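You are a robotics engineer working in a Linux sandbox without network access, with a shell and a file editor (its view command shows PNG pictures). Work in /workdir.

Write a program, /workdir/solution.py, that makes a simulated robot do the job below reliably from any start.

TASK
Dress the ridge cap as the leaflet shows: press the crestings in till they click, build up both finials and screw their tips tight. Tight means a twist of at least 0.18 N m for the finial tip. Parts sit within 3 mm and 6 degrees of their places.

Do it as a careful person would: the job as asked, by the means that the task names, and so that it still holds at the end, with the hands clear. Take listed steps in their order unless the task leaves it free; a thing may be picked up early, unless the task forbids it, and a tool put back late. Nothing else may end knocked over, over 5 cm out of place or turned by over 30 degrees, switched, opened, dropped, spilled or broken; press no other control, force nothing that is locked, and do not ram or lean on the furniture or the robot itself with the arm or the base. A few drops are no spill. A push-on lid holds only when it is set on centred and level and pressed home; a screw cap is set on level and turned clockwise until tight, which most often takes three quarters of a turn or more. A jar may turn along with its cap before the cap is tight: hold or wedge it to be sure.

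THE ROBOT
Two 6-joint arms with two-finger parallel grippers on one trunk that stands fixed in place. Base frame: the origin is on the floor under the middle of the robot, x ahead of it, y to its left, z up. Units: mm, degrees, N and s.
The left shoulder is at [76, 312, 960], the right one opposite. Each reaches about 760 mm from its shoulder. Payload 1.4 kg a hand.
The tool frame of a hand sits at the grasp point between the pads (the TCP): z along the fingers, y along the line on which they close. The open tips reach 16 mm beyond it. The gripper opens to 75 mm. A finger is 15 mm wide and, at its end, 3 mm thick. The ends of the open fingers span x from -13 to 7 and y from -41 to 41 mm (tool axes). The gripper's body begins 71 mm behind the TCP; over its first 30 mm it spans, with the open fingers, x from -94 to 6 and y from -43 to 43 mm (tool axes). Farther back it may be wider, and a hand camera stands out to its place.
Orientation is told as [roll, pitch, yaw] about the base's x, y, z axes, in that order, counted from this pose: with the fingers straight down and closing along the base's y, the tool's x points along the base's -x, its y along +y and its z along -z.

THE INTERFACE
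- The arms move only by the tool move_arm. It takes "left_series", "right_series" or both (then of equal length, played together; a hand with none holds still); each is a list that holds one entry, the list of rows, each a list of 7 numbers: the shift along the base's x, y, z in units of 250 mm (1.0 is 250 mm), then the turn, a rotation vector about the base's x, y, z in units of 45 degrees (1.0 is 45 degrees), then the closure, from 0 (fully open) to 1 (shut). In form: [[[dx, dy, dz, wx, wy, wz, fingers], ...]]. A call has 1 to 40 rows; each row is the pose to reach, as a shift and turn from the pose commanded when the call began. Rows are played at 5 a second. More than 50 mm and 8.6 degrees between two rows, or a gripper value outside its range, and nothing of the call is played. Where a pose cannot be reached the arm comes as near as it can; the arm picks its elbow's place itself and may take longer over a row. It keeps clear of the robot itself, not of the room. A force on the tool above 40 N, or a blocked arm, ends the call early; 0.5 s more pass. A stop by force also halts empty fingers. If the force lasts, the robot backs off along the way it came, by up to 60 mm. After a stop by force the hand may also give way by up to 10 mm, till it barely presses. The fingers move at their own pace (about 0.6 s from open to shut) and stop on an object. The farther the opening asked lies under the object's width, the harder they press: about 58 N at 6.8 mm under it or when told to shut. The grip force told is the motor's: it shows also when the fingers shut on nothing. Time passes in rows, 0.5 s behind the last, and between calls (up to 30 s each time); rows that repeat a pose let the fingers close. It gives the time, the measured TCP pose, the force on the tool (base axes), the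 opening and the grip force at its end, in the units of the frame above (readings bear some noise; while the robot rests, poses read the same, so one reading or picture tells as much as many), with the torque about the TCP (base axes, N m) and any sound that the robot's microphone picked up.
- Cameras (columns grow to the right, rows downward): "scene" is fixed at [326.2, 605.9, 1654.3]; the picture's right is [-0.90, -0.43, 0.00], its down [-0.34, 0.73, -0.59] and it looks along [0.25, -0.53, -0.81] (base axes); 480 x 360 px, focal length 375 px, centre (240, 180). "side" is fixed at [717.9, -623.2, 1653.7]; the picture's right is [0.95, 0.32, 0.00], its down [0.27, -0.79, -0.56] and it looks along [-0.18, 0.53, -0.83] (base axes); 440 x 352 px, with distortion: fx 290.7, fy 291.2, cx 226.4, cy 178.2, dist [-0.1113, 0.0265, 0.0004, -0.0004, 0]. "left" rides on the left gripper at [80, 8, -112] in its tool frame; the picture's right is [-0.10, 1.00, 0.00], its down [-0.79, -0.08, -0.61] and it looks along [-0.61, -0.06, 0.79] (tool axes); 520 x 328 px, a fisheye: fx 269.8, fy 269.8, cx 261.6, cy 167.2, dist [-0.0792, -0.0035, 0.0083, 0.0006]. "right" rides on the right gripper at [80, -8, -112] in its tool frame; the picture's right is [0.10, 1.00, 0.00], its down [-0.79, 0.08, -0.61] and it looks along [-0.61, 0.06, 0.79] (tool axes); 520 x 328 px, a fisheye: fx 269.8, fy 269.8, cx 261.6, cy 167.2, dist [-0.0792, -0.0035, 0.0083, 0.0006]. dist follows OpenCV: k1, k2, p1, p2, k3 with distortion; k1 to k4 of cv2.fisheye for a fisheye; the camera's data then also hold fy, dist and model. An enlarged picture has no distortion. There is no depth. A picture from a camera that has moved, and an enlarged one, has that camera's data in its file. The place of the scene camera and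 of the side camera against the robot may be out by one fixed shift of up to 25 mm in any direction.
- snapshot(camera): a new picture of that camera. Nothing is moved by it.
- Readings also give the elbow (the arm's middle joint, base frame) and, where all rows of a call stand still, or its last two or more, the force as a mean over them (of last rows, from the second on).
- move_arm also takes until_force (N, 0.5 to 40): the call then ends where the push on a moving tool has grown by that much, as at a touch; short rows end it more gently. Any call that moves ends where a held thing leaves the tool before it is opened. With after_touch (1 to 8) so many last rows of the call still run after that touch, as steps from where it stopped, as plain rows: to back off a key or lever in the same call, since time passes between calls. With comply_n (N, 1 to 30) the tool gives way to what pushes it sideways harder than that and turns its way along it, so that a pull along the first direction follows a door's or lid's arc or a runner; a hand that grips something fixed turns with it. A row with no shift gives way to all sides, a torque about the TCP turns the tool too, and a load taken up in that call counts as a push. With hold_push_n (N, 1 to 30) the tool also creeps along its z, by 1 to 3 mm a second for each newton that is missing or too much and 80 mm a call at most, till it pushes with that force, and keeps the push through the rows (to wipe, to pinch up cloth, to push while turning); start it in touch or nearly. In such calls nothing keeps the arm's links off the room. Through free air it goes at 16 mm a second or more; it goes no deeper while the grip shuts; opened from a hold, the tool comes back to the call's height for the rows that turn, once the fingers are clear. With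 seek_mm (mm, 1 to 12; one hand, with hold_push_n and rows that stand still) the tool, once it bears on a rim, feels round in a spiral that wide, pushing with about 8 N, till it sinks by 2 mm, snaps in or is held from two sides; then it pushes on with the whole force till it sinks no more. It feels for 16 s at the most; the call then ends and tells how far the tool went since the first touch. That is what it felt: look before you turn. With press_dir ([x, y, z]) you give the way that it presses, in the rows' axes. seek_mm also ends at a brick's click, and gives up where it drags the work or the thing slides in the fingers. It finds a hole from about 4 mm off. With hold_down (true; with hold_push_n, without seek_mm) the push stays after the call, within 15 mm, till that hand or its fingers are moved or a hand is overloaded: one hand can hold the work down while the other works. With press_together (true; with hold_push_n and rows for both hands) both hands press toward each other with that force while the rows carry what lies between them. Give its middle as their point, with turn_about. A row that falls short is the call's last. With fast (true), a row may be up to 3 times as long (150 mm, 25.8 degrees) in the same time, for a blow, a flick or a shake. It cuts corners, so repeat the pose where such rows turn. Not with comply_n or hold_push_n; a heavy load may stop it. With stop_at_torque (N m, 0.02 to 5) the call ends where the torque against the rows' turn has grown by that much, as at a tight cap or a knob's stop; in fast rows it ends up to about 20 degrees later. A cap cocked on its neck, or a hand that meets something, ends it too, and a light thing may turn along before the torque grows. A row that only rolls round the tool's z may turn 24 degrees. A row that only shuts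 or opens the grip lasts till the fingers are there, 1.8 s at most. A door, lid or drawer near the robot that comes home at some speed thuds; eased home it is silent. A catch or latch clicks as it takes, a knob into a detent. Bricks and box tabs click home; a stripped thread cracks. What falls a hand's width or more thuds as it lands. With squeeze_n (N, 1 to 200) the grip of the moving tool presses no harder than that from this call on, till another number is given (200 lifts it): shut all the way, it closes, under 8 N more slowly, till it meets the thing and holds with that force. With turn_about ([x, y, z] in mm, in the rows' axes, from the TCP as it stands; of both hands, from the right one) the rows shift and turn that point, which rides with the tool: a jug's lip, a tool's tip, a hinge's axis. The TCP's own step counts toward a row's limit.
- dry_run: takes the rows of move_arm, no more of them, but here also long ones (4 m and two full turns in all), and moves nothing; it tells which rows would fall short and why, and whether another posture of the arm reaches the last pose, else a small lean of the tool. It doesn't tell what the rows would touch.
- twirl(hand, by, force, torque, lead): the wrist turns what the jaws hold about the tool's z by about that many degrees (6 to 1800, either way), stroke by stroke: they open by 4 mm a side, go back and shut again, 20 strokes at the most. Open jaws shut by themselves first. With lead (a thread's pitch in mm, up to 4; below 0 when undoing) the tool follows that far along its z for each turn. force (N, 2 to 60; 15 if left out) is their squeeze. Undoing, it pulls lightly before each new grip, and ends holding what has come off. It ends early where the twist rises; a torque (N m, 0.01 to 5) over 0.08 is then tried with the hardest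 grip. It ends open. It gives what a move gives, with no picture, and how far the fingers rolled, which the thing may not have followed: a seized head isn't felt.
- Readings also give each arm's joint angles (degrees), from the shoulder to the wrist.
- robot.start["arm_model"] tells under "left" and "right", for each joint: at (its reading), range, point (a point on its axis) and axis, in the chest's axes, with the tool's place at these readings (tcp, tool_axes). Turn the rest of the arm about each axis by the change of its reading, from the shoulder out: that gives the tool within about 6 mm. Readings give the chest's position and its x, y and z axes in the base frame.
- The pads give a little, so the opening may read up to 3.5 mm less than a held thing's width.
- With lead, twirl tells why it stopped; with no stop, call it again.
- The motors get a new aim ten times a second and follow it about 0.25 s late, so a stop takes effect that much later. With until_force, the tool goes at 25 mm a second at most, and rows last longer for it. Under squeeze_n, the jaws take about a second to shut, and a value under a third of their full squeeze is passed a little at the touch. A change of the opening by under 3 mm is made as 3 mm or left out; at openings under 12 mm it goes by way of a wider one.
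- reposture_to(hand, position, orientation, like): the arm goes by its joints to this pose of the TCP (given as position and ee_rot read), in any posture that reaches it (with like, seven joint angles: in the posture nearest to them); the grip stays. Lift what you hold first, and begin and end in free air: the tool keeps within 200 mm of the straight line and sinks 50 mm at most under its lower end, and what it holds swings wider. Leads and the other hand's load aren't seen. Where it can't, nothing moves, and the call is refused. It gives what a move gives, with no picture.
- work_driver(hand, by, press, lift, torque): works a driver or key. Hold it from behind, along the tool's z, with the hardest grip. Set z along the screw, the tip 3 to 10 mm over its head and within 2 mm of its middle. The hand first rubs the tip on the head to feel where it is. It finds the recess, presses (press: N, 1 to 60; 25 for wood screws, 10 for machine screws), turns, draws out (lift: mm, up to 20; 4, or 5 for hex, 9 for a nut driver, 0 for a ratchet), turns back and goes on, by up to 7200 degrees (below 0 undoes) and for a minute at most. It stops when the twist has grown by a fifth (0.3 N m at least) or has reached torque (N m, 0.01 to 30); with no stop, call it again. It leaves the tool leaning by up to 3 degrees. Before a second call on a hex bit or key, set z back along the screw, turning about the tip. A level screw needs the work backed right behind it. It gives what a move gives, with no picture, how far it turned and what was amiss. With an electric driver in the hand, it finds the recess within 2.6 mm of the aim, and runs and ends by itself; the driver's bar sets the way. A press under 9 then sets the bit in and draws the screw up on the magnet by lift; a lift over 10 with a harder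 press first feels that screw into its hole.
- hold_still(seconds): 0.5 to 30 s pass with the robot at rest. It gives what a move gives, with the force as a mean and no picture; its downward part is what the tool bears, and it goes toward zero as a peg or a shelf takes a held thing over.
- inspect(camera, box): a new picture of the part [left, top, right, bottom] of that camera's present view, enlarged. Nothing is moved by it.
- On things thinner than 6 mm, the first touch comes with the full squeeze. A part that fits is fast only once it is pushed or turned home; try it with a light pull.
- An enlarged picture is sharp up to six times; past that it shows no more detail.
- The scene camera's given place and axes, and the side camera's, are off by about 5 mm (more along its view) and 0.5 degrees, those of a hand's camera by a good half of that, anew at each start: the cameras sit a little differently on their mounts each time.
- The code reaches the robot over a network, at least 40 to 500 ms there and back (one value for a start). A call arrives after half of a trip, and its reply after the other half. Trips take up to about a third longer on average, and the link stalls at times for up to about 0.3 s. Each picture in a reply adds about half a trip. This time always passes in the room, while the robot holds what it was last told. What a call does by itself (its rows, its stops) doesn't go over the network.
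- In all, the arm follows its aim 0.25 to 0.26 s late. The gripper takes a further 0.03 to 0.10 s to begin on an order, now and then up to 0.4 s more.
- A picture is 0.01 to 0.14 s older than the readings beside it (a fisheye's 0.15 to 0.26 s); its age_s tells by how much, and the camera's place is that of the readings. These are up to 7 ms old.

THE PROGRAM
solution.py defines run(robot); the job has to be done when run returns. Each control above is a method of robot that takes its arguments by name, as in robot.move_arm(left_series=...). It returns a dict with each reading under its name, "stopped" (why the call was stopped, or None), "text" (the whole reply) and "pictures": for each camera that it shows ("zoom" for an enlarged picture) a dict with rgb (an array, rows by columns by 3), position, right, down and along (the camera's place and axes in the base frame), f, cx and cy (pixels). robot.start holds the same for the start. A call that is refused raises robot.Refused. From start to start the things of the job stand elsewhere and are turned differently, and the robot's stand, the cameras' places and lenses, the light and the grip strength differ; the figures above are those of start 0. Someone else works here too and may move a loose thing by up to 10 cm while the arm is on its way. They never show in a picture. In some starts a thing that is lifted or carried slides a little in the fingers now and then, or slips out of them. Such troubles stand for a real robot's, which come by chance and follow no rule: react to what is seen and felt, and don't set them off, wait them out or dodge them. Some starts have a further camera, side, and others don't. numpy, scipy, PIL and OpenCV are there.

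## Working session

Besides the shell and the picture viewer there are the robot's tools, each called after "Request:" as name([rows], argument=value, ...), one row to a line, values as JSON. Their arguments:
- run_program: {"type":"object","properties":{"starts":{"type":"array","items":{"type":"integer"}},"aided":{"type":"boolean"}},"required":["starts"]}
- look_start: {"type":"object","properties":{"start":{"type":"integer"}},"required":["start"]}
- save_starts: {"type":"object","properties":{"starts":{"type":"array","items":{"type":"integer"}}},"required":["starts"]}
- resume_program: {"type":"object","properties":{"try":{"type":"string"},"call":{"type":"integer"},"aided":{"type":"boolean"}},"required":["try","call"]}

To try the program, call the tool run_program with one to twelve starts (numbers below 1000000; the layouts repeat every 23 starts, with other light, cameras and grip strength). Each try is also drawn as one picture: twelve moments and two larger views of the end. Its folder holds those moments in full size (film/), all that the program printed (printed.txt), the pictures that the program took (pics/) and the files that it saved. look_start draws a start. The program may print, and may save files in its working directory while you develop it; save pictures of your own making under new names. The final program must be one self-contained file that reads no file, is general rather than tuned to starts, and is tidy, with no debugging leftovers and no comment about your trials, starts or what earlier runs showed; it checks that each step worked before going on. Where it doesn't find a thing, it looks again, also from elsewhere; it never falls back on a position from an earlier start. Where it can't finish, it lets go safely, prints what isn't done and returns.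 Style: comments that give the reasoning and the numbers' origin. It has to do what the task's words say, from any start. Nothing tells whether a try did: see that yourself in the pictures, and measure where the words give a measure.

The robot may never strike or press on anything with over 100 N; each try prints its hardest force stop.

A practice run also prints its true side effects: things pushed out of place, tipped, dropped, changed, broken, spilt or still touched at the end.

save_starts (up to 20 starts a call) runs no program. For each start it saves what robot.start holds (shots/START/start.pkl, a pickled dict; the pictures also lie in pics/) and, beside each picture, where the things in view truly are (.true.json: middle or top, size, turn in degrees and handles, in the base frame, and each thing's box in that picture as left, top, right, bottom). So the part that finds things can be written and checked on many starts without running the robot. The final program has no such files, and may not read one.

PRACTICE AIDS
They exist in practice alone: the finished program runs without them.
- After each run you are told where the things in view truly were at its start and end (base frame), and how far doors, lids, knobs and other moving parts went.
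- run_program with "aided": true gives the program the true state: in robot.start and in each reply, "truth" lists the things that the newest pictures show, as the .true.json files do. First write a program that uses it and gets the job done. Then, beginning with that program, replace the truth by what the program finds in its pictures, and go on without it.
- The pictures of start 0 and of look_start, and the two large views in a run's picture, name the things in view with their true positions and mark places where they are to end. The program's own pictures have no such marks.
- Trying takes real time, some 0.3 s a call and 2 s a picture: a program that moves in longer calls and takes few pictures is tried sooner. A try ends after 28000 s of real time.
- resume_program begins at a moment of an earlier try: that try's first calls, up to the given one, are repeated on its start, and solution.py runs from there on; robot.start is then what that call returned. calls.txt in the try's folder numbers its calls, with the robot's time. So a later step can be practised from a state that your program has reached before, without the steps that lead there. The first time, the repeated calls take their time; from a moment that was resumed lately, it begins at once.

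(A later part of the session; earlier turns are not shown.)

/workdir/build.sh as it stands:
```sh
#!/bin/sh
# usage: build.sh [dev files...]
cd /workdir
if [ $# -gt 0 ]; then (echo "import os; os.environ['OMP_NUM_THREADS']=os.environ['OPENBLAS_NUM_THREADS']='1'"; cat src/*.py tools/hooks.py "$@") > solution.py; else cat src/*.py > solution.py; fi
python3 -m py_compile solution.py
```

Request:
run_program(starts=[312,313], aided=true)

```text
start 312: the program ran to its end; ended at 1935 s after 1415 calls; force stops 0; side effects: none; picture: runs/081_start312/film.png
truly, at the start (base frame, mm): end hood middle [714.0, 342.0, 767.0], turned 77.0 degrees; weather washer middle [438.0, 231.0, 744.0], turned 102.0 degrees; finial pedestal middle [546.0, 234.0, 758.0], turned 83.0 degrees; finial globe middle [574.0, 309.0, 762.0], turned 96.0 degrees; finial collar middle [489.0, 362.0, 746.0], turned 74.0 degrees; end hood middle [743.0, -453.0, 767.0], turned -112.0 degrees; weather washer middle [596.0, -410.0, 744.0], turned -114.0 degrees; finial pedestal middle [496.0, -408.0, 758.0], turned -100.0 degrees; finial globe middle [563.0, -286.0, 762.0], turned -106.0 degrees; finial collar middle [470.0, -316.0, 746.0], turned -92.0 degrees; lily cresting middle [484.0, 88.0, 793.0], turned -72.0 degrees; clover cresting middle [506.0, 20.0, 783.0], turned -72.0 degrees; ring cresting middle [461.0, 156.0, 774.0], turned -72.0 degrees; finial tip middle [593.0, 409.0, 779.0], turned -120.0 degrees; lily cresting middle [489.0, -253.0, 793.0], turned -87.0 degrees; clover cresting middle [481.0, -109.0, 783.0], turned -87.0 degrees
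truly, at the end (base frame, mm): end hood middle [671.0, 143.0, 775.0], turned 89.0 degrees; weather washer middle [671.0, 127.0, 806.0], turned 103.0 degrees; finial pedestal middle [669.0, 128.0, 828.0], turned 74.0 degrees; finial globe middle [669.0, 128.0, 868.0], turned 79.0 degrees; finial collar middle [669.0, 128.0, 896.0], turned 56.0 degrees; end hood middle [670.0, -243.0, 775.0], turned -90.0 degrees; weather washer middle [670.0, -228.0, 806.0], turned -73.0 degrees; finial pedestal middle [670.0, -228.0, 828.0], turned -82.0 degrees; finial globe middle [669.0, -228.0, 868.0], turned -96.0 degrees; finial collar middle [669.0, -228.0, 896.0], turned -119.0 degrees; lily cresting middle [670.0, -26.0, 825.0], turned -91.0 degrees; clover cresting middle [670.0, 24.0, 816.0], turned -90.0 degrees; ring cresting middle [670.0, 74.0, 806.0], turned -90.0 degrees; finial tip middle [670.0, 127.0, 941.0], turned -151.0 degrees; lily cresting middle [670.0, -76.0, 825.0], turned -91.0 degrees; clover cresting middle [670.0, -125.0, 816.0], turned -90.0 degrees
The ridge cap is dressed and both tips are tight.

start 313: the program ran to its end; ended at 1810 s after 1275 calls; force stops 0; side effects: none; picture: runs/081_start313/film.png
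truly, at the start (base frame, mm): end hood middle [686.0, 344.0, 767.0], turned 94.0 degrees; weather washer middle [457.0, 230.0, 744.0], turned 102.0 degrees; finial pedestal middle [552.0, 275.0, 758.0], turned 59.0 degrees; finial globe middle [555.0, 375.0, 762.0], turned 103.0 degrees; finial collar middle [444.0, 318.0, 746.0], turned 91.0 degrees; end hood middle [762.0, -440.0, 767.0], turned -98.0 degrees; weather washer middle [527.0, -512.0, 744.0], turned -77.0 degrees; finial pedestal middle [540.0, -325.0, 758.0], turned -107.0 degrees; finial globe middle [623.0, -342.0, 762.0], turned -125.0 degrees; finial collar middle [450.0, -362.0, 746.0], turned -101.0 degrees; lily cresting middle [495.0, 80.0, 793.0], turned -117.0 degrees; clover cresting middle [462.0, 16.0, 783.0], turned -117.0 degrees; ring cresting middle [528.0, 144.0, 774.0], turned -117.0 degrees; finial tip middle [600.0, 461.0, 779.0], turned -68.0 degrees; lily cresting middle [457.0, -246.0, 793.0], turned -93.0 degrees; clover cresting middle [464.0, -103.0, 783.0], turned -93.0 degrees
truly, at the end (base frame, mm): end hood middle [670.0, 143.0, 775.0], turned 90.0 degrees; weather washer middle [671.0, 128.0, 806.0], turned 102.0 degrees; finial pedestal middle [670.0, 127.0, 828.0], turned 38.0 degrees; finial globe middle [671.0, 128.0, 868.0], turned 72.0 degrees; finial collar middle [670.0, 128.0, 896.0], turned 79.0 degrees; end hood middle [671.0, -243.0, 775.0], turned -89.0 degrees; weather washer middle [671.0, -229.0, 806.0], turned -37.0 degrees; finial pedestal middle [671.0, -229.0, 828.0], turned -100.0 degrees; finial globe middle [670.0, -229.0, 868.0], turned -96.0 degrees; finial collar middle [671.0, -228.0, 896.0], turned -96.0 degrees; lily cresting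 middle [670.0, -26.0, 825.0], turned -89.0 degrees; clover cresting middle [670.0, 24.0, 816.0], turned -90.0 degrees; ring cresting middle [670.0, 74.0, 806.0], turned -89.0 degrees; finial tip middle [670.0, 127.0, 941.0], turned -117.0 degrees; lily cresting middle [670.0, -76.0, 825.0], turned -90.0 degrees; clover cresting middle [670.0, -126.0, 816.0], turned -90.0 degrees
The ridge cap is dressed and both tips are tight.
```

```bash
cd /workdir; for s in 312 313; do cat runs/081_start$s/printed.txt; W=170 ./E 081_start$s "^.*(ENTER|LOWER)" 60 | grep -v -E "lily|clover|ring" | cut -c1-130; done
```

```text
The ridge cap is dressed and both tips are tight.
== runs/081_start312
[454 558s] ENTER hood off [ 0.13 1.27 155.6 ] [ 0.62 -0.23 0.01] F [-0.7, 0.6, -0.3] w 33 J3 69 [669, 142, 932] yaw 90 tilt 0 z [9
[461 575s] LOWER_HOOD hood off [ 3.58 -0.29 -2.45] [ 0.13 -0.6 0.38] F [0.2, -0.4, 3.1] w 33 J3 83 [670, 143, 775] yaw 90 tilt 0 z
[512 647s] ENTER hood off [ -0.29 1.76 161.26] [-0.09 -0.29 0.07] F [-0.3, -0.1, 0.8] w 33 J3 80 [670, -242, 939] yaw -90 tilt 1 z
[520 666s] LOWER_HOOD hood off [ 3.92 0.44 -0.94] [ 0.19 -0.83 -0.58] F [0.1, -0.6, 1.8] w 33 J3 93 [670, -243, 776] yaw -90 tilt 
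[573 749s] ENTER washer off [ 1.12 -2.4 107.85] [-0.33 0.37 -0.04] F [-0.1, 0.3, 1.9] w 30.4 J3 60 [669, 127, 916] yaw 103 tilt 2 
[581 771s] LOWER washer off [ 1.12 -2.47 1.94] [-0.29 0.13 0.04] F [0.2, -0.4, 0.7] w 30.4 J3 71 [670, 127, 810] yaw 103 tilt 1 z 
[620 829s] ENTER washer off [ 0.16 0.9 105.49] [ 0.05 0.06 -0.03] F [1.4, -0.1, 1.8] w 30.7 J3 66 [669, -229, 914] yaw -79 tilt 1 
[631 860s] LOWER washer off [ 0.37 0.05 -1.34] [-0.14 -0.06 -0.09] F [-2.4, -0.5, 0.5] w 30.7 J3 77 [669, -229, 806] yaw -80 tilt 
[670 931s] ENTER pedestal off [-0.5 0.39 92.36] [ 0.13 0. -0.12] F [4.5, -0.4, -1.4] w 24.6 J3 65 [669, 128, 920] yaw 73 tilt 1 z 
[676 958s] LOWER pedestal off [-0.1 -1. 1.19] [-0.4 0.13 -0.07] F [-4.5, 0, 0.4] w 24.6 J3 77 [670, 128, 831] yaw 73 tilt 1 z [812
[733 1049s] ENTER pedestal off [-0.41 0.67 98.23] [ 0.06 0.06 -0.01] F [4.2, 0.2, -0.1] w 24.6 J3 68 [669, -228, 926] yaw -79 tilt
[741 1079s] LOWER pedestal off [-0.22 0.29 1.6 ] [ 0.1 -0.02 0.13] F [-0.2, -0.8, 0.7] w 24.6 J3 81 [669, -229, 831] yaw -79 tilt 
[806 1179s] ENTER globe off [ 0.28 -2.8 65.48] [-0.32 0.02 0.11] F [3.8, -0.3, 0.3] w 45.4 J3 64 [669, 127, 933] yaw 76 tilt 2 z [
[812 1200s] LOWER globe off [ 0.53 -1.97 1.64] [-0.52 0.14 0.02] F [2.1, -0.8, 1.9] w 45.4 J3 74 [669, 128, 872] yaw 76 tilt 3 z [
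[852 1265s] ENTER globe off [-0.49 1.12 61.58] [0.21 0.1 0.14] F [3, 0.5, -0.4] w 43.8 J3 68 [668, -229, 931] yaw -96 tilt 1 z [90
[858 1295s] LOWER globe off [-1.1 0.72 1.87] [0.24 0.09 0.13] F [-0.5, -0.7, 1.1] w 43.8 J3 76 [669, -229, 873] yaw -96 tilt 1 z [
[909 1373s] ENTER collar off [ 0.19 -1.01 20.09] [-0.48 -0.02 0.03] F [-1.1, -0.4, -0.9] w 30.4 J3 56 [668, 127, 918] yaw 54 tilt 
[913 1395s] LOWER collar off [ 0.28 -0.39 -1.69] [-0.06 -0.12 0.19] F [-3, 0.9, 0.9] w 30.4 J3 59 [668, 128, 896] yaw 54 tilt 1 z 
[988 1496s] ENTER collar off [-0.23 1.56 21.04] [ 0.35 -0.04 -0.12] F [-0.2, -0.8, 0] w 31.4 J3 65 [670, -229, 919] yaw -120 tilt 
[991 1503s] LOWER collar off [1.49 1.78 1.97] [0.45 0.03 0.02] F [2.5, 0.6, 1.1] w 31.4 J3 68 [670, -229, 899] yaw -119 tilt 2 z [
[1040 1581s] ENTER tip off [ 0.65 -1.61 8.42] [-0.42 0.14 -0.02] F [5.9, -2, -1.4] w 26.6 J3 58 [669, 128, 949] yaw -139 tilt 0 z 
[1044 1604s] LOWER tip off [-0.31 -1.29 5.84] [-0.62 0.1 -0.12] F [0.6, -0.3, 5.3] w 26.6 J3 59 [669, 128, 949] yaw -138 tilt 0 z 
[1256 2626s] ENTER tip off [-0.13 2.47 9.34] [ 0.55 0.02 -0.02] F [2.3, 1.6, 1.9] w 25.9 J3 69 
[1259 2643s] LOWER tip off [-1.96 3.91 4.2 ] [0.98 0.11 0.06] F [0.2, -0.3, 4.9] w 25.6 J3 70 
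The ridge cap is dressed and both tips are tight.
== runs/081_start313
[382 476s] ENTER hood off [ -0.12 -0.5 157.27] [ 0.32 -0.1 -0.02] F [0, -0.7, 0.6] w 32.8 J3 65 [670, 142, 934] yaw 90 tilt 0 z [9
[389 491s] LOWER_HOOD hood off [ 3.43 1.16 -1.02] [ 0.43 -0.71 0.43] F [0.8, 0.2, 0.8] w 32.8 J3 79 [669, 143, 775] yaw 90 tilt 0 
[437 551s] ENTER hood off [ 0.59 -0.75 155.07] [-0.94 -0.01 0.08] F [-0.4, 0.7, 1] w 33.1 J3 88 [669, -243, 930] yaw -90 tilt 0 z 
[456 581s] LOWER_HOOD hood off [ 2.98 1.08 -1.93] [ 0.24 -0.76 -0.5 ] F [-1.5, 1, 3.9] w 32.8 J3 98 [670, -243, 775] yaw -90 tilt 
[508 667s] ENTER washer off [ 0.21 -0.65 107.67] [-0.17 -0.02 0.08] F [2.8, -1, -0.1] w 30.2 J3 54 [669, 128, 914] yaw 102 tilt 1 
[515 686s] LOWER washer off [-0.99 -0.66 1.05] [-0.17 0.15 -0.13] F [-0.5, 0.8, 1.6] w 30.2 J3 67 [670, 128, 809] yaw 102 tilt 1 z
[553 742s] ENTER washer off [ -0.35 -0.02 104.83] [-0.1 0.17 0.08] F [0.2, -0.3, 0] w 31.9 J3 68 [669, -228, 912] yaw -38 tilt 1 z
[560 759s] LOWER washer off [ 0.89 -0.14 -1.21] [ 0.19 0.04 -0.26] F [0.5, -0.8, 1.4] w 31.6 J3 80 [669, -229, 807] yaw -39 tilt 1
[601 827s] ENTER pedestal off [-0.32 0.18 99.79] [-0.16 0.08 -0.13] F [0.3, -0.7, 0.6] w 23.8 J3 67 [668, 128, 930] yaw 38 tilt 1 
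[609 849s] LOWER pedestal off [-1.45 0.73 1.28] [ 0.05 0.14 -0.22] F [-0.3, 0.3, 0.9] w 23.8 J3 78 [669, 128, 831] yaw 38 tilt 1 z
[655 938s] ENTER pedestal off [ 1.52 0.51 97.91] [-0.04 -0.23 -0.1 ] F [4.1, 0.4, -0.2] w 22.9 J3 65 [668, -228, 925] yaw -101 til
[661 978s] LOWER pedestal off [-0.77 -0.18 -1.74] [ 0.27 -0.1 0.05] F [0.2, 0, 1.7] w 22.9 J3 80 [669, -228, 828] yaw -101 tilt 2 
[704 1060s] ENTER globe off [-1.31 -0.45 65.55] [-0.05 0.19 -0.29] F [0, -0.7, 0.8] w 45.5 J3 65 [668, 129, 936] yaw 72 tilt 1 z [
[712 1097s] LOWER globe off [-0.26 -1.26 1.88] [-0.38 0.13 0.05] F [2.4, -1.4, 0.2] w 45.5 J3 73 [669, 129, 872] yaw 73 tilt 1 z [
[762 1185s] ENTER globe off [ 0.06 1.27 64.05] [ 0.26 -0.06 -0. ] F [-0.6, 0.6, 1.7] w 42.6 J3 72 [668, -229, 934] yaw -104 tilt 3
[769 1229s] LOWER globe off [-0.33 1.77 1.76] [ 0.45 0.08 -0.01] F [0.6, 0.8, -0.2] w 42.6 J3 80 [669, -228, 872] yaw -104 tilt 3 
[816 1301s] ENTER collar off [-1.47 -0. 17.2 ] [ 0.28 0.27 -0.3 ] F [4.6, -1.2, 0.2] w 32.8 J3 56 [669, 128, 913] yaw 80 tilt 1 z 
[819 1313s] LOWER collar off [-0.09 -0.22 -1.75] [-0.07 0.08 -0.1 ] F [0.2, -0.4, 3.3] w 32.8 J3 60 [669, 129, 896] yaw 80 tilt 2 
[872 1395s] ENTER collar off [ 0.28 0.81 17.77] [ 0.47 -0.17 -0.13] F [-2.6, 0.2, 0] w 32.8 J3 68 [668, -228, 915] yaw -81 tilt 3 
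[874 1405s] LOWER collar off [0.22 1.18 0.08] [ 0.45 -0.04 -0.09] F [-4.1, 0, -0.3] w 32.8 J3 71 [669, -228, 897] yaw -81 tilt 3 z
[922 1477s] ENTER tip off [-0.39 -1.25 5.51] [-0.12 -0.17 -0.06] F [0.4, -0.3, 1.5] w 26.7 J3 57 [670, 128, 949] yaw -99 tilt 0 z 
[925 1493s] LOWER tip off [-0.59 -1.15 4.87] [-0.27 -0.02 0. ] F [-5.1, 1.9, 0.5] w 26.7 J3 57 [670, 128, 949] yaw -99 tilt 0 z [9
[1115 2548s] ENTER tip off [0.8 2.45 7.01] [ 0.67 -0.3 -0.05] F [2.9, 0.3, 0.7] w 25.5 J3 65 
[1117 2561s] LOWER tip off [1.44 3.25 5.07] [ 0.93 -0.03 -0.24] F [0.2, -0.7, 4.9] w 25.2 J3 66 
```

View /workdir/runs/081_start313/film.png

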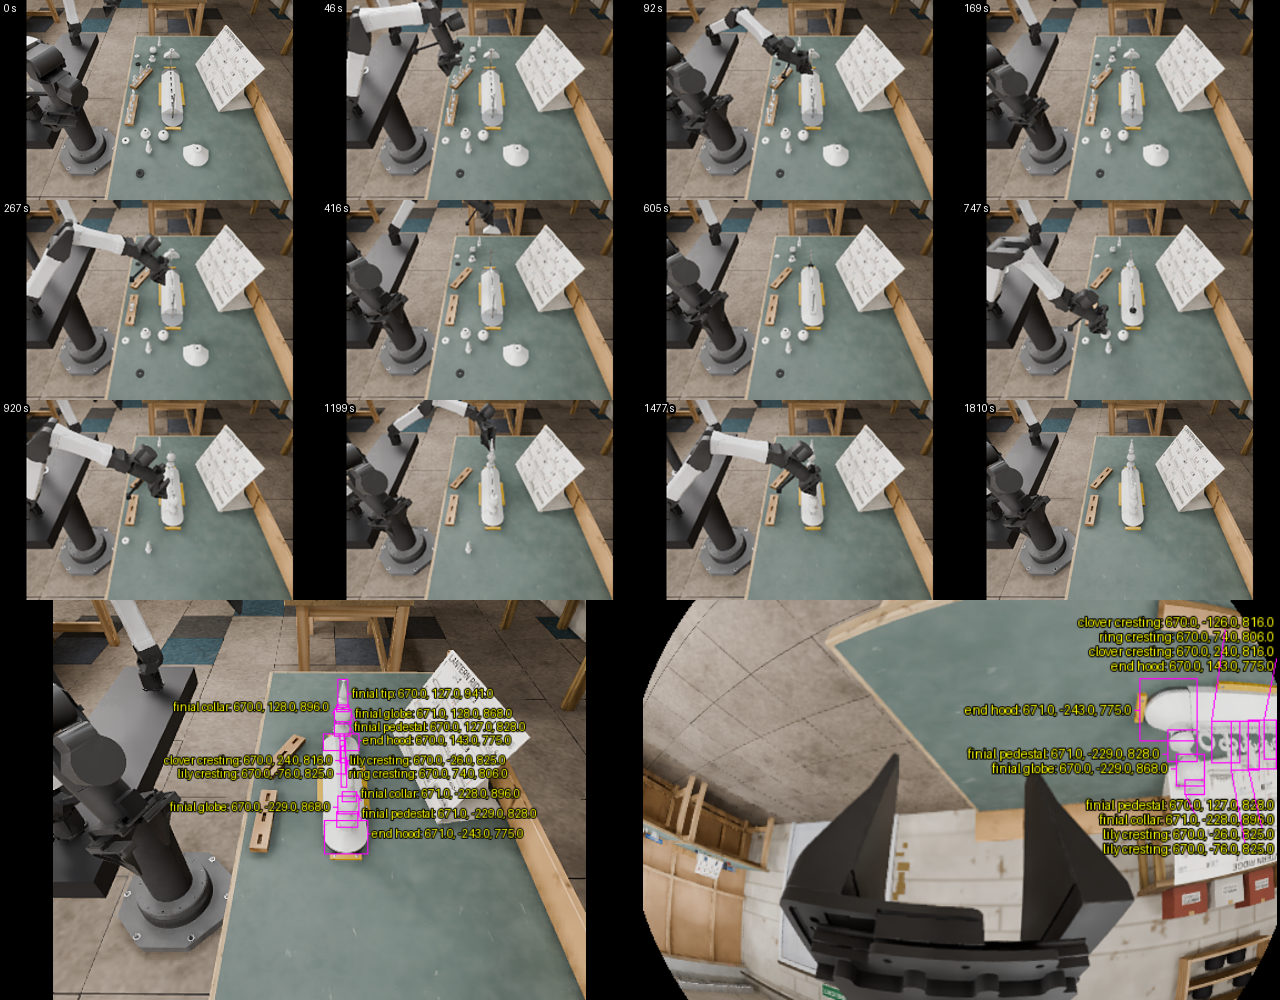

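```bash
cd /workdir; ./build.sh; cmp solution.py /tmp/final_v4.py && echo same
```

```text
same
```

Request:
run_program(starts=[330,331,332,333,334,335,336,337,338,339,340,341])

```text
start 330: the program ran to its end; ended at 2106 s after 1391 calls; force stops 0; side effects: none; picture: runs/082_start330/film.png
truly, at the start (base frame, mm): end hood middle [779.0, 318.0, 767.0], turned 105.0 degrees; weather washer middle [572.0, 231.0, 744.0], turned 119.0 degrees; finial pedestal middle [663.0, 269.0, 758.0], turned 98.0 degrees; finial globe middle [568.0, 382.0, 762.0], turned 112.0 degrees; finial collar middle [473.0, 279.0, 746.0], turned 108.0 degrees; end hood middle [753.0, -443.0, 767.0], turned -86.0 degrees; weather washer middle [561.0, -408.0, 744.0], turned -124.0 degrees; finial pedestal middle [471.0, -407.0, 758.0], turned -86.0 degrees; finial globe middle [539.0, -312.0, 762.0], turned -112.0 degrees; finial collar middle [460.0, -335.0, 746.0], turned -70.0 degrees; lily cresting middle [516.0, 82.0, 793.0], turned -113.0 degrees; clover cresting middle [488.0, 15.0, 783.0], turned -113.0 degrees; ring cresting middle [544.0, 148.0, 774.0], turned -113.0 degrees; finial tip middle [544.0, 303.0, 779.0], turned -125.0 degrees; lily cresting middle [463.0, -192.0, 793.0], turned -123.0 degrees; clover cresting middle [540.0, -70.0, 783.0], turned -123.0 degrees
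truly, at the end (base frame, mm): end hood middle [671.0, 143.0, 775.0], turned 89.0 degrees; weather washer middle [671.0, 129.0, 806.0], turned 117.0 degrees; finial pedestal middle [671.0, 128.0, 828.0], turned 67.0 degrees; finial globe middle [672.0, 128.0, 868.0], turned 80.0 degrees; finial collar middle [671.0, 128.0, 896.0], turned 98.0 degrees; end hood middle [669.0, -244.0, 775.0], turned -90.0 degrees; weather washer middle [670.0, -229.0, 806.0], turned -92.0 degrees; finial pedestal middle [669.0, -228.0, 828.0], turned -54.0 degrees; finial globe middle [669.0, -228.0, 868.0], turned -102.0 degrees; finial collar middle [669.0, -228.0, 896.0], turned -61.0 degrees; lily cresting middle [670.0, -25.0, 825.0], turned -90.0 degrees; clover cresting middle [670.0, 25.0, 816.0], turned -90.0 degrees; ring cresting middle [671.0, 75.0, 806.0], turned -90.0 degrees; finial tip middle [671.0, 127.0, 941.0], turned -153.0 degrees; lily cresting middle [670.0, -75.0, 825.0], turned -91.0 degrees; clover cresting middle [670.0, -125.0, 816.0], turned -90.0 degrees
Trying again: the pedestal isn't where it was.
The ridge cap is dressed and both tips are tight.

start 331: the program ran to its end; ended at 2162 s after 1479 calls; force stops 0; side effects: none; picture: runs/082_start331/film.png
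truly, at the start (base frame, mm): end hood middle [718.0, 359.0, 767.0], turned 87.0 degrees; weather washer middle [468.0, 210.0, 744.0], turned 58.0 degrees; finial pedestal middle [551.0, 127.0, 758.0], turned 101.0 degrees; finial globe middle [570.0, 368.0, 762.0], turned 111.0 degrees; finial collar middle [527.0, 241.0, 746.0], turned 83.0 degrees; end hood middle [799.0, -425.0, 767.0], turned -110.0 degrees; weather washer middle [618.0, -515.0, 744.0], turned -121.0 degrees; finial pedestal middle [459.0, -445.0, 758.0], turned -93.0 degrees; finial globe middle [558.0, -332.0, 762.0], turned -123.0 degrees; finial collar middle [585.0, -400.0, 746.0], turned -86.0 degrees; lily cresting middle [474.0, 64.0, 793.0], turned -94.0 degrees; clover cresting middle [470.0, -8.0, 783.0], turned -94.0 degrees; ring cresting middle [479.0, 136.0, 774.0], turned -94.0 degrees; finial tip middle [458.0, 376.0, 779.0], turned -88.0 degrees; lily cresting middle [471.0, -228.0, 793.0], turned -115.0 degrees; clover cresting middle [533.0, -98.0, 783.0], turned -115.0 degrees
truly, at the end (base frame, mm): end hood middle [671.0, 143.0, 775.0], turned 90.0 degrees; weather washer middle [670.0, 128.0, 806.0], turned 88.0 degrees; finial pedestal middle [671.0, 128.0, 828.0], turned 95.0 degrees; finial globe middle [671.0, 127.0, 868.0], turned 71.0 degrees; finial collar middle [670.0, 127.0, 896.0], turned 83.0 degrees; end hood middle [671.0, -243.0, 775.0], turned -89.0 degrees; weather washer middle [671.0, -228.0, 806.0], turned -100.0 degrees; finial pedestal middle [671.0, -228.0, 828.0], turned -59.0 degrees; finial globe middle [670.0, -229.0, 868.0], turned -104.0 degrees; finial collar middle [671.0, -228.0, 896.0], turned -66.0 degrees; lily cresting middle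 [670.0, -26.0, 825.0], turned -91.0 degrees; clover cresting middle [670.0, 24.0, 816.0], turned -90.0 degrees; ring cresting middle [670.0, 74.0, 806.0], turned -90.0 degrees; finial tip middle [670.0, 127.0, 941.0], turned -125.0 degrees; lily cresting middle [670.0, -76.0, 825.0], turned -90.0 degrees; clover cresting middle [670.0, -126.0, 816.0], turned -90.0 degrees
Trying again: the hood isn't in the hand.
The ridge cap is dressed and both tips are tight.

start 332: the program ran to its end; ended at 2018 s after 1332 calls; force stops 0; side effects: none; picture: runs/082_start332/film.png
truly, at the start (base frame, mm): end hood middle [691.0, 341.0, 767.0], turned 102.0 degrees; weather washer middle [561.0, 283.0, 744.0], turned 85.0 degrees; finial pedestal middle [549.0, 197.0, 758.0], turned 94.0 degrees; finial globe middle [701.0, 249.0, 762.0], turned 94.0 degrees; finial collar middle [574.0, 345.0, 746.0], turned 93.0 degrees; end hood middle [676.0, -413.0, 767.0], turned -119.0 degrees; weather washer middle [589.0, -522.0, 744.0], turned -114.0 degrees; finial pedestal middle [455.0, -407.0, 758.0], turned -67.0 degrees; finial globe middle [531.0, -325.0, 762.0], turned -101.0 degrees; finial collar middle [450.0, -263.0, 746.0], turned -72.0 degrees; lily cresting middle [458.0, 60.0, 793.0], turned -93.0 degrees; clover cresting middle [454.0, -12.0, 783.0], turned -93.0 degrees; ring cresting middle [463.0, 132.0, 774.0], turned -93.0 degrees; finial tip middle [445.0, 396.0, 779.0], turned -127.0 degrees; lily cresting middle [543.0, -247.0, 793.0], turned -86.0 degrees; clover cresting middle [533.0, -104.0, 783.0], turned -86.0 degrees
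truly, at the end (base frame, mm): end hood middle [672.0, 143.0, 775.0], turned 90.0 degrees; weather washer middle [670.0, 127.0, 806.0], turned 69.0 degrees; finial pedestal middle [672.0, 127.0, 828.0], turned 84.0 degrees; finial globe middle [670.0, 127.0, 868.0], turned 86.0 degrees; finial collar middle [670.0, 127.0, 896.0], turned 86.0 degrees; end hood middle [669.0, -244.0, 775.0], turned -90.0 degrees; weather washer middle [668.0, -228.0, 806.0], turned -75.0 degrees; finial pedestal middle [668.0, -229.0, 828.0], turned -38.0 degrees; finial globe middle [668.0, -229.0, 868.0], turned -110.0 degrees; finial collar middle [668.0, -229.0, 896.0], turned -72.0 degrees; lily cresting middle [670.0, -26.0, 825.0], turned -91.0 degrees; clover cresting middle [670.0, 24.0, 816.0], turned -90.0 degrees; ring cresting middle [671.0, 74.0, 806.0], turned -90.0 degrees; finial tip middle [671.0, 127.0, 941.0], turned -165.0 degrees; lily cresting middle [670.0, -76.0, 825.0], turned -91.0 degrees; clover cresting middle [670.0, -126.0, 816.0], turned -91.0 degrees
The ridge cap is dressed and both tips are tight.

start 333: the program ran to its end; ended at 1906 s after 1276 calls; force stops 0; side effects: none; picture: runs/082_start333/film.png
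truly, at the start (base frame, mm): end hood middle [764.0, 357.0, 767.0], turned 88.0 degrees; weather washer middle [494.0, 244.0, 744.0], turned 117.0 degrees; finial pedestal middle [629.0, 275.0, 758.0], turned 68.0 degrees; finial globe middle [630.0, 381.0, 762.0], turned 77.0 degrees; finial collar middle [529.0, 359.0, 746.0], turned 112.0 degrees; end hood middle [696.0, -440.0, 767.0], turned -104.0 degrees; weather washer middle [588.0, -407.0, 744.0], turned -129.0 degrees; finial pedestal middle [491.0, -464.0, 758.0], turned -105.0 degrees; finial globe middle [660.0, -345.0, 762.0], turned -91.0 degrees; finial collar middle [543.0, -327.0, 746.0], turned -123.0 degrees; lily cresting middle [480.0, 78.0, 793.0], turned -98.0 degrees; clover cresting middle [470.0, 7.0, 783.0], turned -98.0 degrees; ring cresting middle [490.0, 149.0, 774.0], turned -98.0 degrees; finial tip middle [536.0, 302.0, 779.0], turned -69.0 degrees; lily cresting middle [514.0, -231.0, 793.0], turned -70.0 degrees; clover cresting middle [464.0, -95.0, 783.0], turned -70.0 degrees
truly, at the end (base frame, mm): end hood middle [670.0, 143.0, 775.0], turned 90.0 degrees; weather washer middle [671.0, 128.0, 806.0], turned 115.0 degrees; finial pedestal middle [671.0, 128.0, 828.0], turned 16.0 degrees; finial globe middle [669.0, 127.0, 868.0], turned 54.0 degrees; finial collar middle [670.0, 128.0, 896.0], turned 97.0 degrees; end hood middle [671.0, -244.0, 775.0], turned -90.0 degrees; weather washer middle [671.0, -229.0, 806.0], turned -169.0 degrees; finial pedestal middle [670.0, -228.0, 828.0], turned -76.0 degrees; finial globe middle [670.0, -229.0, 868.0], turned -60.0 degrees; finial collar middle [670.0, -228.0, 896.0], turned -120.0 degrees; lily cresting middle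 [670.0, -26.0, 825.0], turned -90.0 degrees; clover cresting middle [670.0, 24.0, 816.0], turned -90.0 degrees; ring cresting middle [670.0, 74.0, 806.0], turned -89.0 degrees; finial tip middle [670.0, 127.0, 941.0], turned -94.0 degrees; lily cresting middle [670.0, -76.0, 825.0], turned -89.0 degrees; clover cresting middle [670.0, -126.0, 816.0], turned -90.0 degrees
The ridge cap is dressed and both tips are tight.

start 334: the program ran to its end; ended at 2072 s after 1426 calls; force stops 0; side effects: none; picture: runs/082_start334/film.png
truly, at the start (base frame, mm): end hood middle [682.0, 291.0, 767.0], turned 89.0 degrees; weather washer middle [466.0, 197.0, 744.0], turned 77.0 degrees; finial pedestal middle [559.0, 241.0, 758.0], turned 72.0 degrees; finial globe middle [547.0, 347.0, 762.0], turned 102.0 degrees; finial collar middle [442.0, 280.0, 746.0], turned 104.0 degrees; end hood middle [676.0, -398.0, 767.0], turned -71.0 degrees; weather washer middle [539.0, -508.0, 744.0], turned -115.0 degrees; finial pedestal middle [501.0, -418.0, 758.0], turned -120.0 degrees; finial globe middle [557.0, -340.0, 762.0], turned -96.0 degrees; finial collar middle [546.0, -223.0, 746.0], turned -100.0 degrees; lily cresting middle [538.0, 90.0, 793.0], turned -89.0 degrees; clover cresting middle [540.0, 18.0, 783.0], turned -89.0 degrees; ring cresting middle [537.0, 162.0, 774.0], turned -89.0 degrees; finial tip middle [444.0, 402.0, 779.0], turned -60.0 degrees; lily cresting middle [457.0, -225.0, 793.0], turned -91.0 degrees; clover cresting middle [460.0, -81.0, 783.0], turned -91.0 degrees
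truly, at the end (base frame, mm): end hood middle [670.0, 143.0, 775.0], turned 90.0 degrees; weather washer middle [670.0, 128.0, 806.0], turned 75.0 degrees; finial pedestal middle [670.0, 127.0, 828.0], turned 49.0 degrees; finial globe middle [670.0, 128.0, 868.0], turned 59.0 degrees; finial collar middle [670.0, 128.0, 896.0], turned 98.0 degrees; end hood middle [669.0, -244.0, 775.0], turned -90.0 degrees; weather washer middle [669.0, -228.0, 806.0], turned -66.0 degrees; finial pedestal middle [669.0, -228.0, 828.0], turned -92.0 degrees; finial globe middle [668.0, -229.0, 868.0], turned -76.0 degrees; finial collar middle [669.0, -228.0, 896.0], turned -89.0 degrees; lily cresting middle [670.0, -26.0, 825.0], turned -91.0 degrees; clover cresting middle [670.0, 24.0, 816.0], turned -90.0 degrees; ring cresting middle [670.0, 74.0, 806.0], turned -90.0 degrees; finial tip middle [671.0, 127.0, 941.0], turned -96.0 degrees; lily cresting middle [670.0, -76.0, 825.0], turned -91.0 degrees; clover cresting middle [670.0, -126.0, 816.0], turned -91.0 degrees
The ridge cap is dressed and both tips are tight.

start 335: the program ran to its end; ended at 1399 s after 1011 calls; force stops 10, the hardest at 42 N; side effects: none; picture: runs/082_start335/film.png
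truly, at the start (base frame, mm): end hood middle [714.0, 342.0, 767.0], turned 77.0 degrees; weather washer middle [439.0, 231.0, 744.0], turned 102.0 degrees; finial pedestal middle [546.0, 234.0, 758.0], turned 83.0 degrees; finial globe middle [574.0, 309.0, 762.0], turned 96.0 degrees; finial collar middle [489.0, 362.0, 746.0], turned 74.0 degrees; end hood middle [743.0, -453.0, 767.0], turned -112.0 degrees; weather washer middle [596.0, -410.0, 744.0], turned -114.0 degrees; finial pedestal middle [496.0, -408.0, 758.0], turned -100.0 degrees; finial globe middle [562.0, -286.0, 762.0], turned -106.0 degrees; finial collar middle [470.0, -316.0, 746.0], turned -92.0 degrees; lily cresting middle [484.0, 88.0, 793.0], turned -72.0 degrees; clover cresting middle [506.0, 20.0, 783.0], turned -72.0 degrees; ring cresting middle [461.0, 156.0, 774.0], turned -72.0 degrees; finial tip middle [593.0, 409.0, 779.0], turned -120.0 degrees; lily cresting middle [489.0, -253.0, 793.0], turned -87.0 degrees; clover cresting middle [481.0, -109.0, 783.0], turned -87.0 degrees
truly, at the end (base frame, mm): end hood middle [714.0, 342.0, 767.0], turned 77.0 degrees; weather washer middle [439.0, 231.0, 744.0], turned 102.0 degrees; finial pedestal middle [546.0, 234.0, 758.0], turned 83.0 degrees; finial globe middle [574.0, 309.0, 762.0], turned 96.0 degrees; finial collar middle [489.0, 362.0, 746.0], turned 74.0 degrees; end hood middle [743.0, -453.0, 767.0], turned -112.0 degrees; weather washer middle [596.0, -410.0, 744.0], turned -114.0 degrees; finial pedestal middle [496.0, -408.0, 758.0], turned -100.0 degrees; finial globe middle [562.0, -286.0, 762.0], turned -106.0 degrees; finial collar middle [470.0, -316.0, 746.0], turned -92.0 degrees; lily cresting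 middle [671.0, -25.0, 827.0], turned -90.0 degrees; clover cresting middle [505.0, 19.0, 783.0], turned -72.0 degrees; ring cresting middle [460.0, 155.0, 774.0], turned -72.0 degrees; finial tip middle [593.0, 409.0, 779.0], turned -120.0 degrees; lily cresting middle [489.0, -249.0, 761.0], turned -93.0 degrees; clover cresting middle [481.0, -109.0, 783.0], turned -87.0 degrees
Trying again: the lily isn't in the hand.
Trying again: the lily doesn't click.
Trying again: the lily doesn't click.
Trying again: the lily doesn't click.
Trying again: the lily doesn't click.
Trying again: the lily doesn't click.
Trying again: the lily doesn't click.
Stopped: the lily doesn't click. Not fitted: lily, lily, clover, clover, ring, ring, hood, hood, washer, washer, pedestal, pedestal, globe, globe, collar, collar, tip, tip.

start 336: the program ran to its end; ended at 1780 s after 1250 calls; force stops 0; side effects: none; picture: runs/082_start336/film.png
truly, at the start (base frame, mm): end hood middle [686.0, 344.0, 767.0], turned 94.0 degrees; weather washer middle [457.0, 230.0, 744.0], turned 102.0 degrees; finial pedestal middle [552.0, 275.0, 758.0], turned 59.0 degrees; finial globe middle [555.0, 375.0, 762.0], turned 103.0 degrees; finial collar middle [444.0, 318.0, 746.0], turned 91.0 degrees; end hood middle [762.0, -440.0, 767.0], turned -98.0 degrees; weather washer middle [527.0, -512.0, 744.0], turned -77.0 degrees; finial pedestal middle [540.0, -325.0, 758.0], turned -107.0 degrees; finial globe middle [623.0, -342.0, 762.0], turned -125.0 degrees; finial collar middle [450.0, -362.0, 746.0], turned -101.0 degrees; lily cresting middle [495.0, 80.0, 793.0], turned -117.0 degrees; clover cresting middle [462.0, 16.0, 783.0], turned -117.0 degrees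; ring cresting middle [528.0, 144.0, 774.0], turned -117.0 degrees; finial tip middle [600.0, 461.0, 779.0], turned -68.0 degrees; lily cresting middle [457.0, -246.0, 793.0], turned -93.0 degrees; clover cresting middle [464.0, -103.0, 783.0], turned -93.0 degrees
truly, at the end (base frame, mm): end hood middle [671.0, 143.0, 775.0], turned 89.0 degrees; weather washer middle [670.0, 128.0, 806.0], turned 101.0 degrees; finial pedestal middle [670.0, 128.0, 828.0], turned 39.0 degrees; finial globe middle [670.0, 127.0, 868.0], turned 80.0 degrees; finial collar middle [670.0, 128.0, 896.0], turned 82.0 degrees; end hood middle [669.0, -243.0, 775.0], turned -90.0 degrees; weather washer middle [669.0, -229.0, 806.0], turned -44.0 degrees; finial pedestal middle [669.0, -229.0, 828.0], turned -100.0 degrees; finial globe middle [668.0, -229.0, 868.0], turned -100.0 degrees; finial collar middle [669.0, -228.0, 896.0], turned -78.0 degrees; lily cresting middle [670.0, -26.0, 825.0], turned -90.0 degrees; clover cresting middle [670.0, 24.0, 816.0], turned -90.0 degrees; ring cresting middle [670.0, 74.0, 806.0], turned -90.0 degrees; finial tip middle [671.0, 127.0, 941.0], turned -117.0 degrees; lily cresting middle [670.0, -76.0, 825.0], turned -90.0 degrees; clover cresting middle [670.0, -126.0, 816.0], turned -91.0 degrees
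The ridge cap is dressed and both tips are tight.

start 337: the program ran to its end; ended at 2114 s after 1385 calls; force stops 0; side effects: none; picture: runs/082_start337/film.png
truly, at the start (base frame, mm): end hood middle [701.0, 321.0, 767.0], turned 66.0 degrees; weather washer middle [491.0, 205.0, 744.0], turned 61.0 degrees; finial pedestal middle [565.0, 249.0, 758.0], turned 78.0 degrees; finial globe middle [587.0, 340.0, 762.0], turned 97.0 degrees; finial collar middle [476.0, 281.0, 746.0], turned 88.0 degrees; end hood middle [734.0, -358.0, 767.0], turned -80.0 degrees; weather washer middle [681.0, -464.0, 744.0], turned -60.0 degrees; finial pedestal middle [502.0, -429.0, 758.0], turned -106.0 degrees; finial globe middle [550.0, -339.0, 762.0], turned -101.0 degrees; finial collar middle [451.0, -356.0, 746.0], turned -82.0 degrees; lily cresting middle [532.0, 60.0, 793.0], turned -75.0 degrees; clover cresting middle [550.0, -10.0, 783.0], turned -75.0 degrees; ring cresting middle [513.0, 130.0, 774.0], turned -75.0 degrees; finial tip middle [469.0, 366.0, 779.0], turned -117.0 degrees; lily cresting middle [457.0, -238.0, 793.0], turned -118.0 degrees; clover cresting middle [524.0, -110.0, 783.0], turned -118.0 degrees
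truly, at the end (base frame, mm): end hood middle [671.0, 143.0, 775.0], turned 90.0 degrees; weather washer middle [671.0, 128.0, 806.0], turned 60.0 degrees; finial pedestal middle [671.0, 128.0, 828.0], turned 67.0 degrees; finial globe middle [671.0, 128.0, 868.0], turned 66.0 degrees; finial collar middle [671.0, 128.0, 896.0], turned 76.0 degrees; end hood middle [671.0, -243.0, 775.0], turned -89.0 degrees; weather washer middle [670.0, -228.0, 806.0], turned -11.0 degrees; finial pedestal middle [670.0, -228.0, 828.0], turned -77.0 degrees; finial globe middle [670.0, -228.0, 868.0], turned -92.0 degrees; finial collar middle [670.0, -228.0, 896.0], turned -61.0 degrees; lily cresting middle [670.0, -25.0, 825.0], turned -90.0 degrees; clover cresting middle [670.0, 25.0, 816.0], turned -90.0 degrees; ring cresting middle [670.0, 75.0, 806.0], turned -89.0 degrees; finial tip middle [670.0, 127.0, 941.0], turned -151.0 degrees; lily cresting middle [670.0, -75.0, 825.0], turned -90.0 degrees; clover cresting middle [670.0, -125.0, 816.0], turned -91.0 degrees
Trying again: the hood isn't where it was.
The ridge cap is dressed and both tips are tight.

start 338: the program ran to its end; ended at 2117 s after 1382 calls; force stops 0; side effects: none; picture: runs/082_start338/film.png
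truly, at the start (base frame, mm): end hood middle [748.0, 326.0, 767.0], turned 86.0 degrees; weather washer middle [534.0, 160.0, 744.0], turned 120.0 degrees; finial pedestal middle [580.0, 262.0, 758.0], turned 115.0 degrees; finial globe middle [623.0, 347.0, 762.0], turned 124.0 degrees; finial collar middle [465.0, 306.0, 746.0], turned 65.0 degrees; end hood middle [697.0, -373.0, 767.0], turned -61.0 degrees; weather washer middle [643.0, -520.0, 744.0], turned -98.0 degrees; finial pedestal middle [454.0, -447.0, 758.0], turned -79.0 degrees; finial globe middle [553.0, -313.0, 762.0], turned -119.0 degrees; finial collar middle [441.0, -291.0, 746.0], turned -75.0 degrees; lily cresting middle [461.0, 69.0, 793.0], turned -93.0 degrees; clover cresting middle [457.0, -3.0, 783.0], turned -93.0 degrees; ring cresting middle [464.0, 141.0, 774.0], turned -93.0 degrees; finial tip middle [547.0, 365.0, 779.0], turned -109.0 degrees; lily cresting middle [529.0, -232.0, 793.0], turned -94.0 degrees; clover cresting middle [539.0, -88.0, 783.0], turned -94.0 degrees
truly, at the end (base frame, mm): end hood middle [670.0, 143.0, 775.0], turned 90.0 degrees; weather washer middle [670.0, 128.0, 806.0], turned 129.0 degrees; finial pedestal middle [670.0, 128.0, 828.0], turned 103.0 degrees; finial globe middle [669.0, 127.0, 868.0], turned 59.0 degrees; finial collar middle [670.0, 127.0, 896.0], turned 59.0 degrees; end hood middle [669.0, -244.0, 775.0], turned -90.0 degrees; weather washer middle [669.0, -228.0, 806.0], turned -58.0 degrees; finial pedestal middle [669.0, -228.0, 828.0], turned -52.0 degrees; finial globe middle [669.0, -228.0, 868.0], turned -101.0 degrees; finial collar middle [669.0, -229.0, 896.0], turned -66.0 degrees; lily cresting middle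 [670.0, -26.0, 825.0], turned -90.0 degrees; clover cresting middle [670.0, 24.0, 816.0], turned -89.0 degrees; ring cresting middle [670.0, 74.0, 806.0], turned -90.0 degrees; finial tip middle [670.0, 127.0, 941.0], turned -142.0 degrees; lily cresting middle [669.0, -76.0, 825.0], turned -90.0 degrees; clover cresting middle [669.0, -126.0, 816.0], turned -90.0 degrees
Trying again: the hood isn't where it was.
The ridge cap is dressed and both tips are tight.

start 339: the program ran to its end; ended at 1928 s after 1371 calls; force stops 0; side effects: none; picture: runs/082_start339/film.png
truly, at the start (base frame, mm): end hood middle [716.0, 300.0, 767.0], turned 65.0 degrees; weather washer middle [479.0, 248.0, 744.0], turned 98.0 degrees; finial pedestal middle [582.0, 270.0, 758.0], turned 118.0 degrees; finial globe middle [603.0, 392.0, 762.0], turned 113.0 degrees; finial collar middle [522.0, 341.0, 746.0], turned 86.0 degrees; end hood middle [742.0, -457.0, 767.0], turned -101.0 degrees; weather washer middle [566.0, -453.0, 744.0], turned -82.0 degrees; finial pedestal middle [567.0, -342.0, 758.0], turned -113.0 degrees; finial globe middle [680.0, -361.0, 762.0], turned -86.0 degrees; finial collar middle [451.0, -316.0, 746.0], turned -53.0 degrees; lily cresting middle [511.0, 93.0, 793.0], turned -62.0 degrees; clover cresting middle [545.0, 30.0, 783.0], turned -62.0 degrees; ring cresting middle [478.0, 157.0, 774.0], turned -62.0 degrees; finial tip middle [455.0, 367.0, 779.0], turned -55.0 degrees; lily cresting middle [526.0, -217.0, 793.0], turned -70.0 degrees; clover cresting middle [478.0, -81.0, 783.0], turned -70.0 degrees
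truly, at the end (base frame, mm): end hood middle [672.0, 143.0, 775.0], turned 89.0 degrees; weather washer middle [671.0, 128.0, 806.0], turned 98.0 degrees; finial pedestal middle [671.0, 128.0, 828.0], turned 96.0 degrees; finial globe middle [672.0, 128.0, 868.0], turned 101.0 degrees; finial collar middle [670.0, 128.0, 896.0], turned 35.0 degrees; end hood middle [670.0, -243.0, 775.0], turned -90.0 degrees; weather washer middle [669.0, -228.0, 806.0], turned -53.0 degrees; finial pedestal middle [669.0, -228.0, 828.0], turned -103.0 degrees; finial globe middle [669.0, -228.0, 868.0], turned -76.0 degrees; finial collar middle [669.0, -228.0, 896.0], turned -42.0 degrees; lily cresting middle [670.0, -26.0, 825.0], turned -90.0 degrees; clover cresting middle [670.0, 24.0, 816.0], turned -91.0 degrees; ring cresting middle [670.0, 74.0, 806.0], turned -90.0 degrees; finial tip middle [671.0, 127.0, 941.0], turned -91.0 degrees; lily cresting middle [670.0, -76.0, 825.0], turned -90.0 degrees; clover cresting middle [670.0, -126.0, 816.0], turned -90.0 degrees
The ridge cap is dressed and both tips are tight.

start 340: the program ran to its end; ended at 1851 s after 1340 calls; force stops 0; side effects: none; picture: runs/082_start340/film.png
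truly, at the start (base frame, mm): end hood middle [735.0, 301.0, 767.0], turned 101.0 degrees; weather washer middle [565.0, 122.0, 744.0], turned 109.0 degrees; finial pedestal middle [608.0, 258.0, 758.0], turned 80.0 degrees; finial globe middle [611.0, 338.0, 762.0], turned 117.0 degrees; finial collar middle [488.0, 301.0, 746.0], turned 76.0 degrees; end hood middle [666.0, -410.0, 767.0], turned -88.0 degrees; weather washer middle [676.0, -532.0, 744.0], turned -78.0 degrees; finial pedestal middle [461.0, -392.0, 758.0], turned -83.0 degrees; finial globe middle [562.0, -308.0, 762.0], turned -94.0 degrees; finial collar middle [459.0, -298.0, 746.0], turned -82.0 degrees; lily cresting middle [486.0, 86.0, 793.0], turned -89.0 degrees; clover cresting middle [487.0, 14.0, 783.0], turned -89.0 degrees; ring cresting middle [484.0, 158.0, 774.0], turned -89.0 degrees; finial tip middle [502.0, 357.0, 779.0], turned -91.0 degrees; lily cresting middle [482.0, -203.0, 793.0], turned -96.0 degrees; clover cresting middle [498.0, -60.0, 783.0], turned -96.0 degrees
truly, at the end (base frame, mm): end hood middle [670.0, 143.0, 775.0], turned 89.0 degrees; weather washer middle [671.0, 127.0, 806.0], turned 118.0 degrees; finial pedestal middle [670.0, 127.0, 828.0], turned 58.0 degrees; finial globe middle [669.0, 127.0, 868.0], turned 50.0 degrees; finial collar middle [670.0, 128.0, 896.0], turned 52.0 degrees; end hood middle [669.0, -243.0, 775.0], turned -90.0 degrees; weather washer middle [669.0, -228.0, 806.0], turned -51.0 degrees; finial pedestal middle [669.0, -228.0, 828.0], turned -60.0 degrees; finial globe middle [668.0, -229.0, 868.0], turned -72.0 degrees; finial collar middle [669.0, -228.0, 896.0], turned -78.0 degrees; lily cresting middle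 [670.0, -26.0, 825.0], turned -91.0 degrees; clover cresting middle [670.0, 24.0, 816.0], turned -89.0 degrees; ring cresting middle [670.0, 74.0, 806.0], turned -89.0 degrees; finial tip middle [670.0, 127.0, 941.0], turned -134.0 degrees; lily cresting middle [670.0, -76.0, 825.0], turned -91.0 degrees; clover cresting middle [670.0, -126.0, 816.0], turned -90.0 degrees
The ridge cap is dressed and both tips are tight.

start 341: the program ran to its end; ended at 1890 s after 1431 calls; force stops 0; side effects: none; picture: runs/082_start341/film.png
truly, at the start (base frame, mm): end hood middle [668.0, 284.0, 767.0], turned 90.0 degrees; weather washer middle [486.0, 267.0, 744.0], turned 90.0 degrees; finial pedestal middle [555.0, 204.0, 758.0], turned 122.0 degrees; finial globe middle [633.0, 388.0, 762.0], turned 98.0 degrees; finial collar middle [502.0, 331.0, 746.0], turned 85.0 degrees; end hood middle [738.0, -463.0, 767.0], turned -65.0 degrees; weather washer middle [569.0, -510.0, 744.0], turned -60.0 degrees; finial pedestal middle [495.0, -461.0, 758.0], turned -70.0 degrees; finial globe middle [592.0, -333.0, 762.0], turned -121.0 degrees; finial collar middle [451.0, -341.0, 746.0], turned -91.0 degrees; lily cresting middle [546.0, 50.0, 793.0], turned -83.0 degrees; clover cresting middle [555.0, -21.0, 783.0], turned -83.0 degrees; ring cresting middle [537.0, 122.0, 774.0], turned -83.0 degrees; finial tip middle [477.0, 416.0, 779.0], turned -51.0 degrees; lily cresting middle [476.0, -254.0, 793.0], turned -91.0 degrees; clover cresting middle [479.0, -110.0, 783.0], turned -91.0 degrees
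truly, at the end (base frame, mm): end hood middle [671.0, 142.0, 775.0], turned 90.0 degrees; weather washer middle [671.0, 128.0, 806.0], turned 79.0 degrees; finial pedestal middle [671.0, 128.0, 828.0], turned 120.0 degrees; finial globe middle [671.0, 128.0, 868.0], turned 76.0 degrees; finial collar middle [671.0, 127.0, 896.0], turned 74.0 degrees; end hood middle [670.0, -243.0, 775.0], turned -90.0 degrees; weather washer middle [671.0, -228.0, 806.0], turned -11.0 degrees; finial pedestal middle [670.0, -229.0, 828.0], turned -62.0 degrees; finial globe middle [671.0, -229.0, 868.0], turned -126.0 degrees; finial collar middle [669.0, -229.0, 896.0], turned 90.0 degrees; lily cresting middle [670.0, -26.0, 825.0], turned -90.0 degrees; clover cresting middle [670.0, 24.0, 816.0], turned -90.0 degrees; ring cresting middle [670.0, 74.0, 806.0], turned -89.0 degrees; finial tip middle [670.0, 127.0, 941.0], turned -97.0 degrees; lily cresting middle [670.0, -76.0, 825.0], turned -90.0 degrees; clover cresting middle [670.0, -126.0, 816.0], turned -90.0 degrees
Trying again: the tip won't go in.
The ridge cap is dressed and both tips are tight.
```

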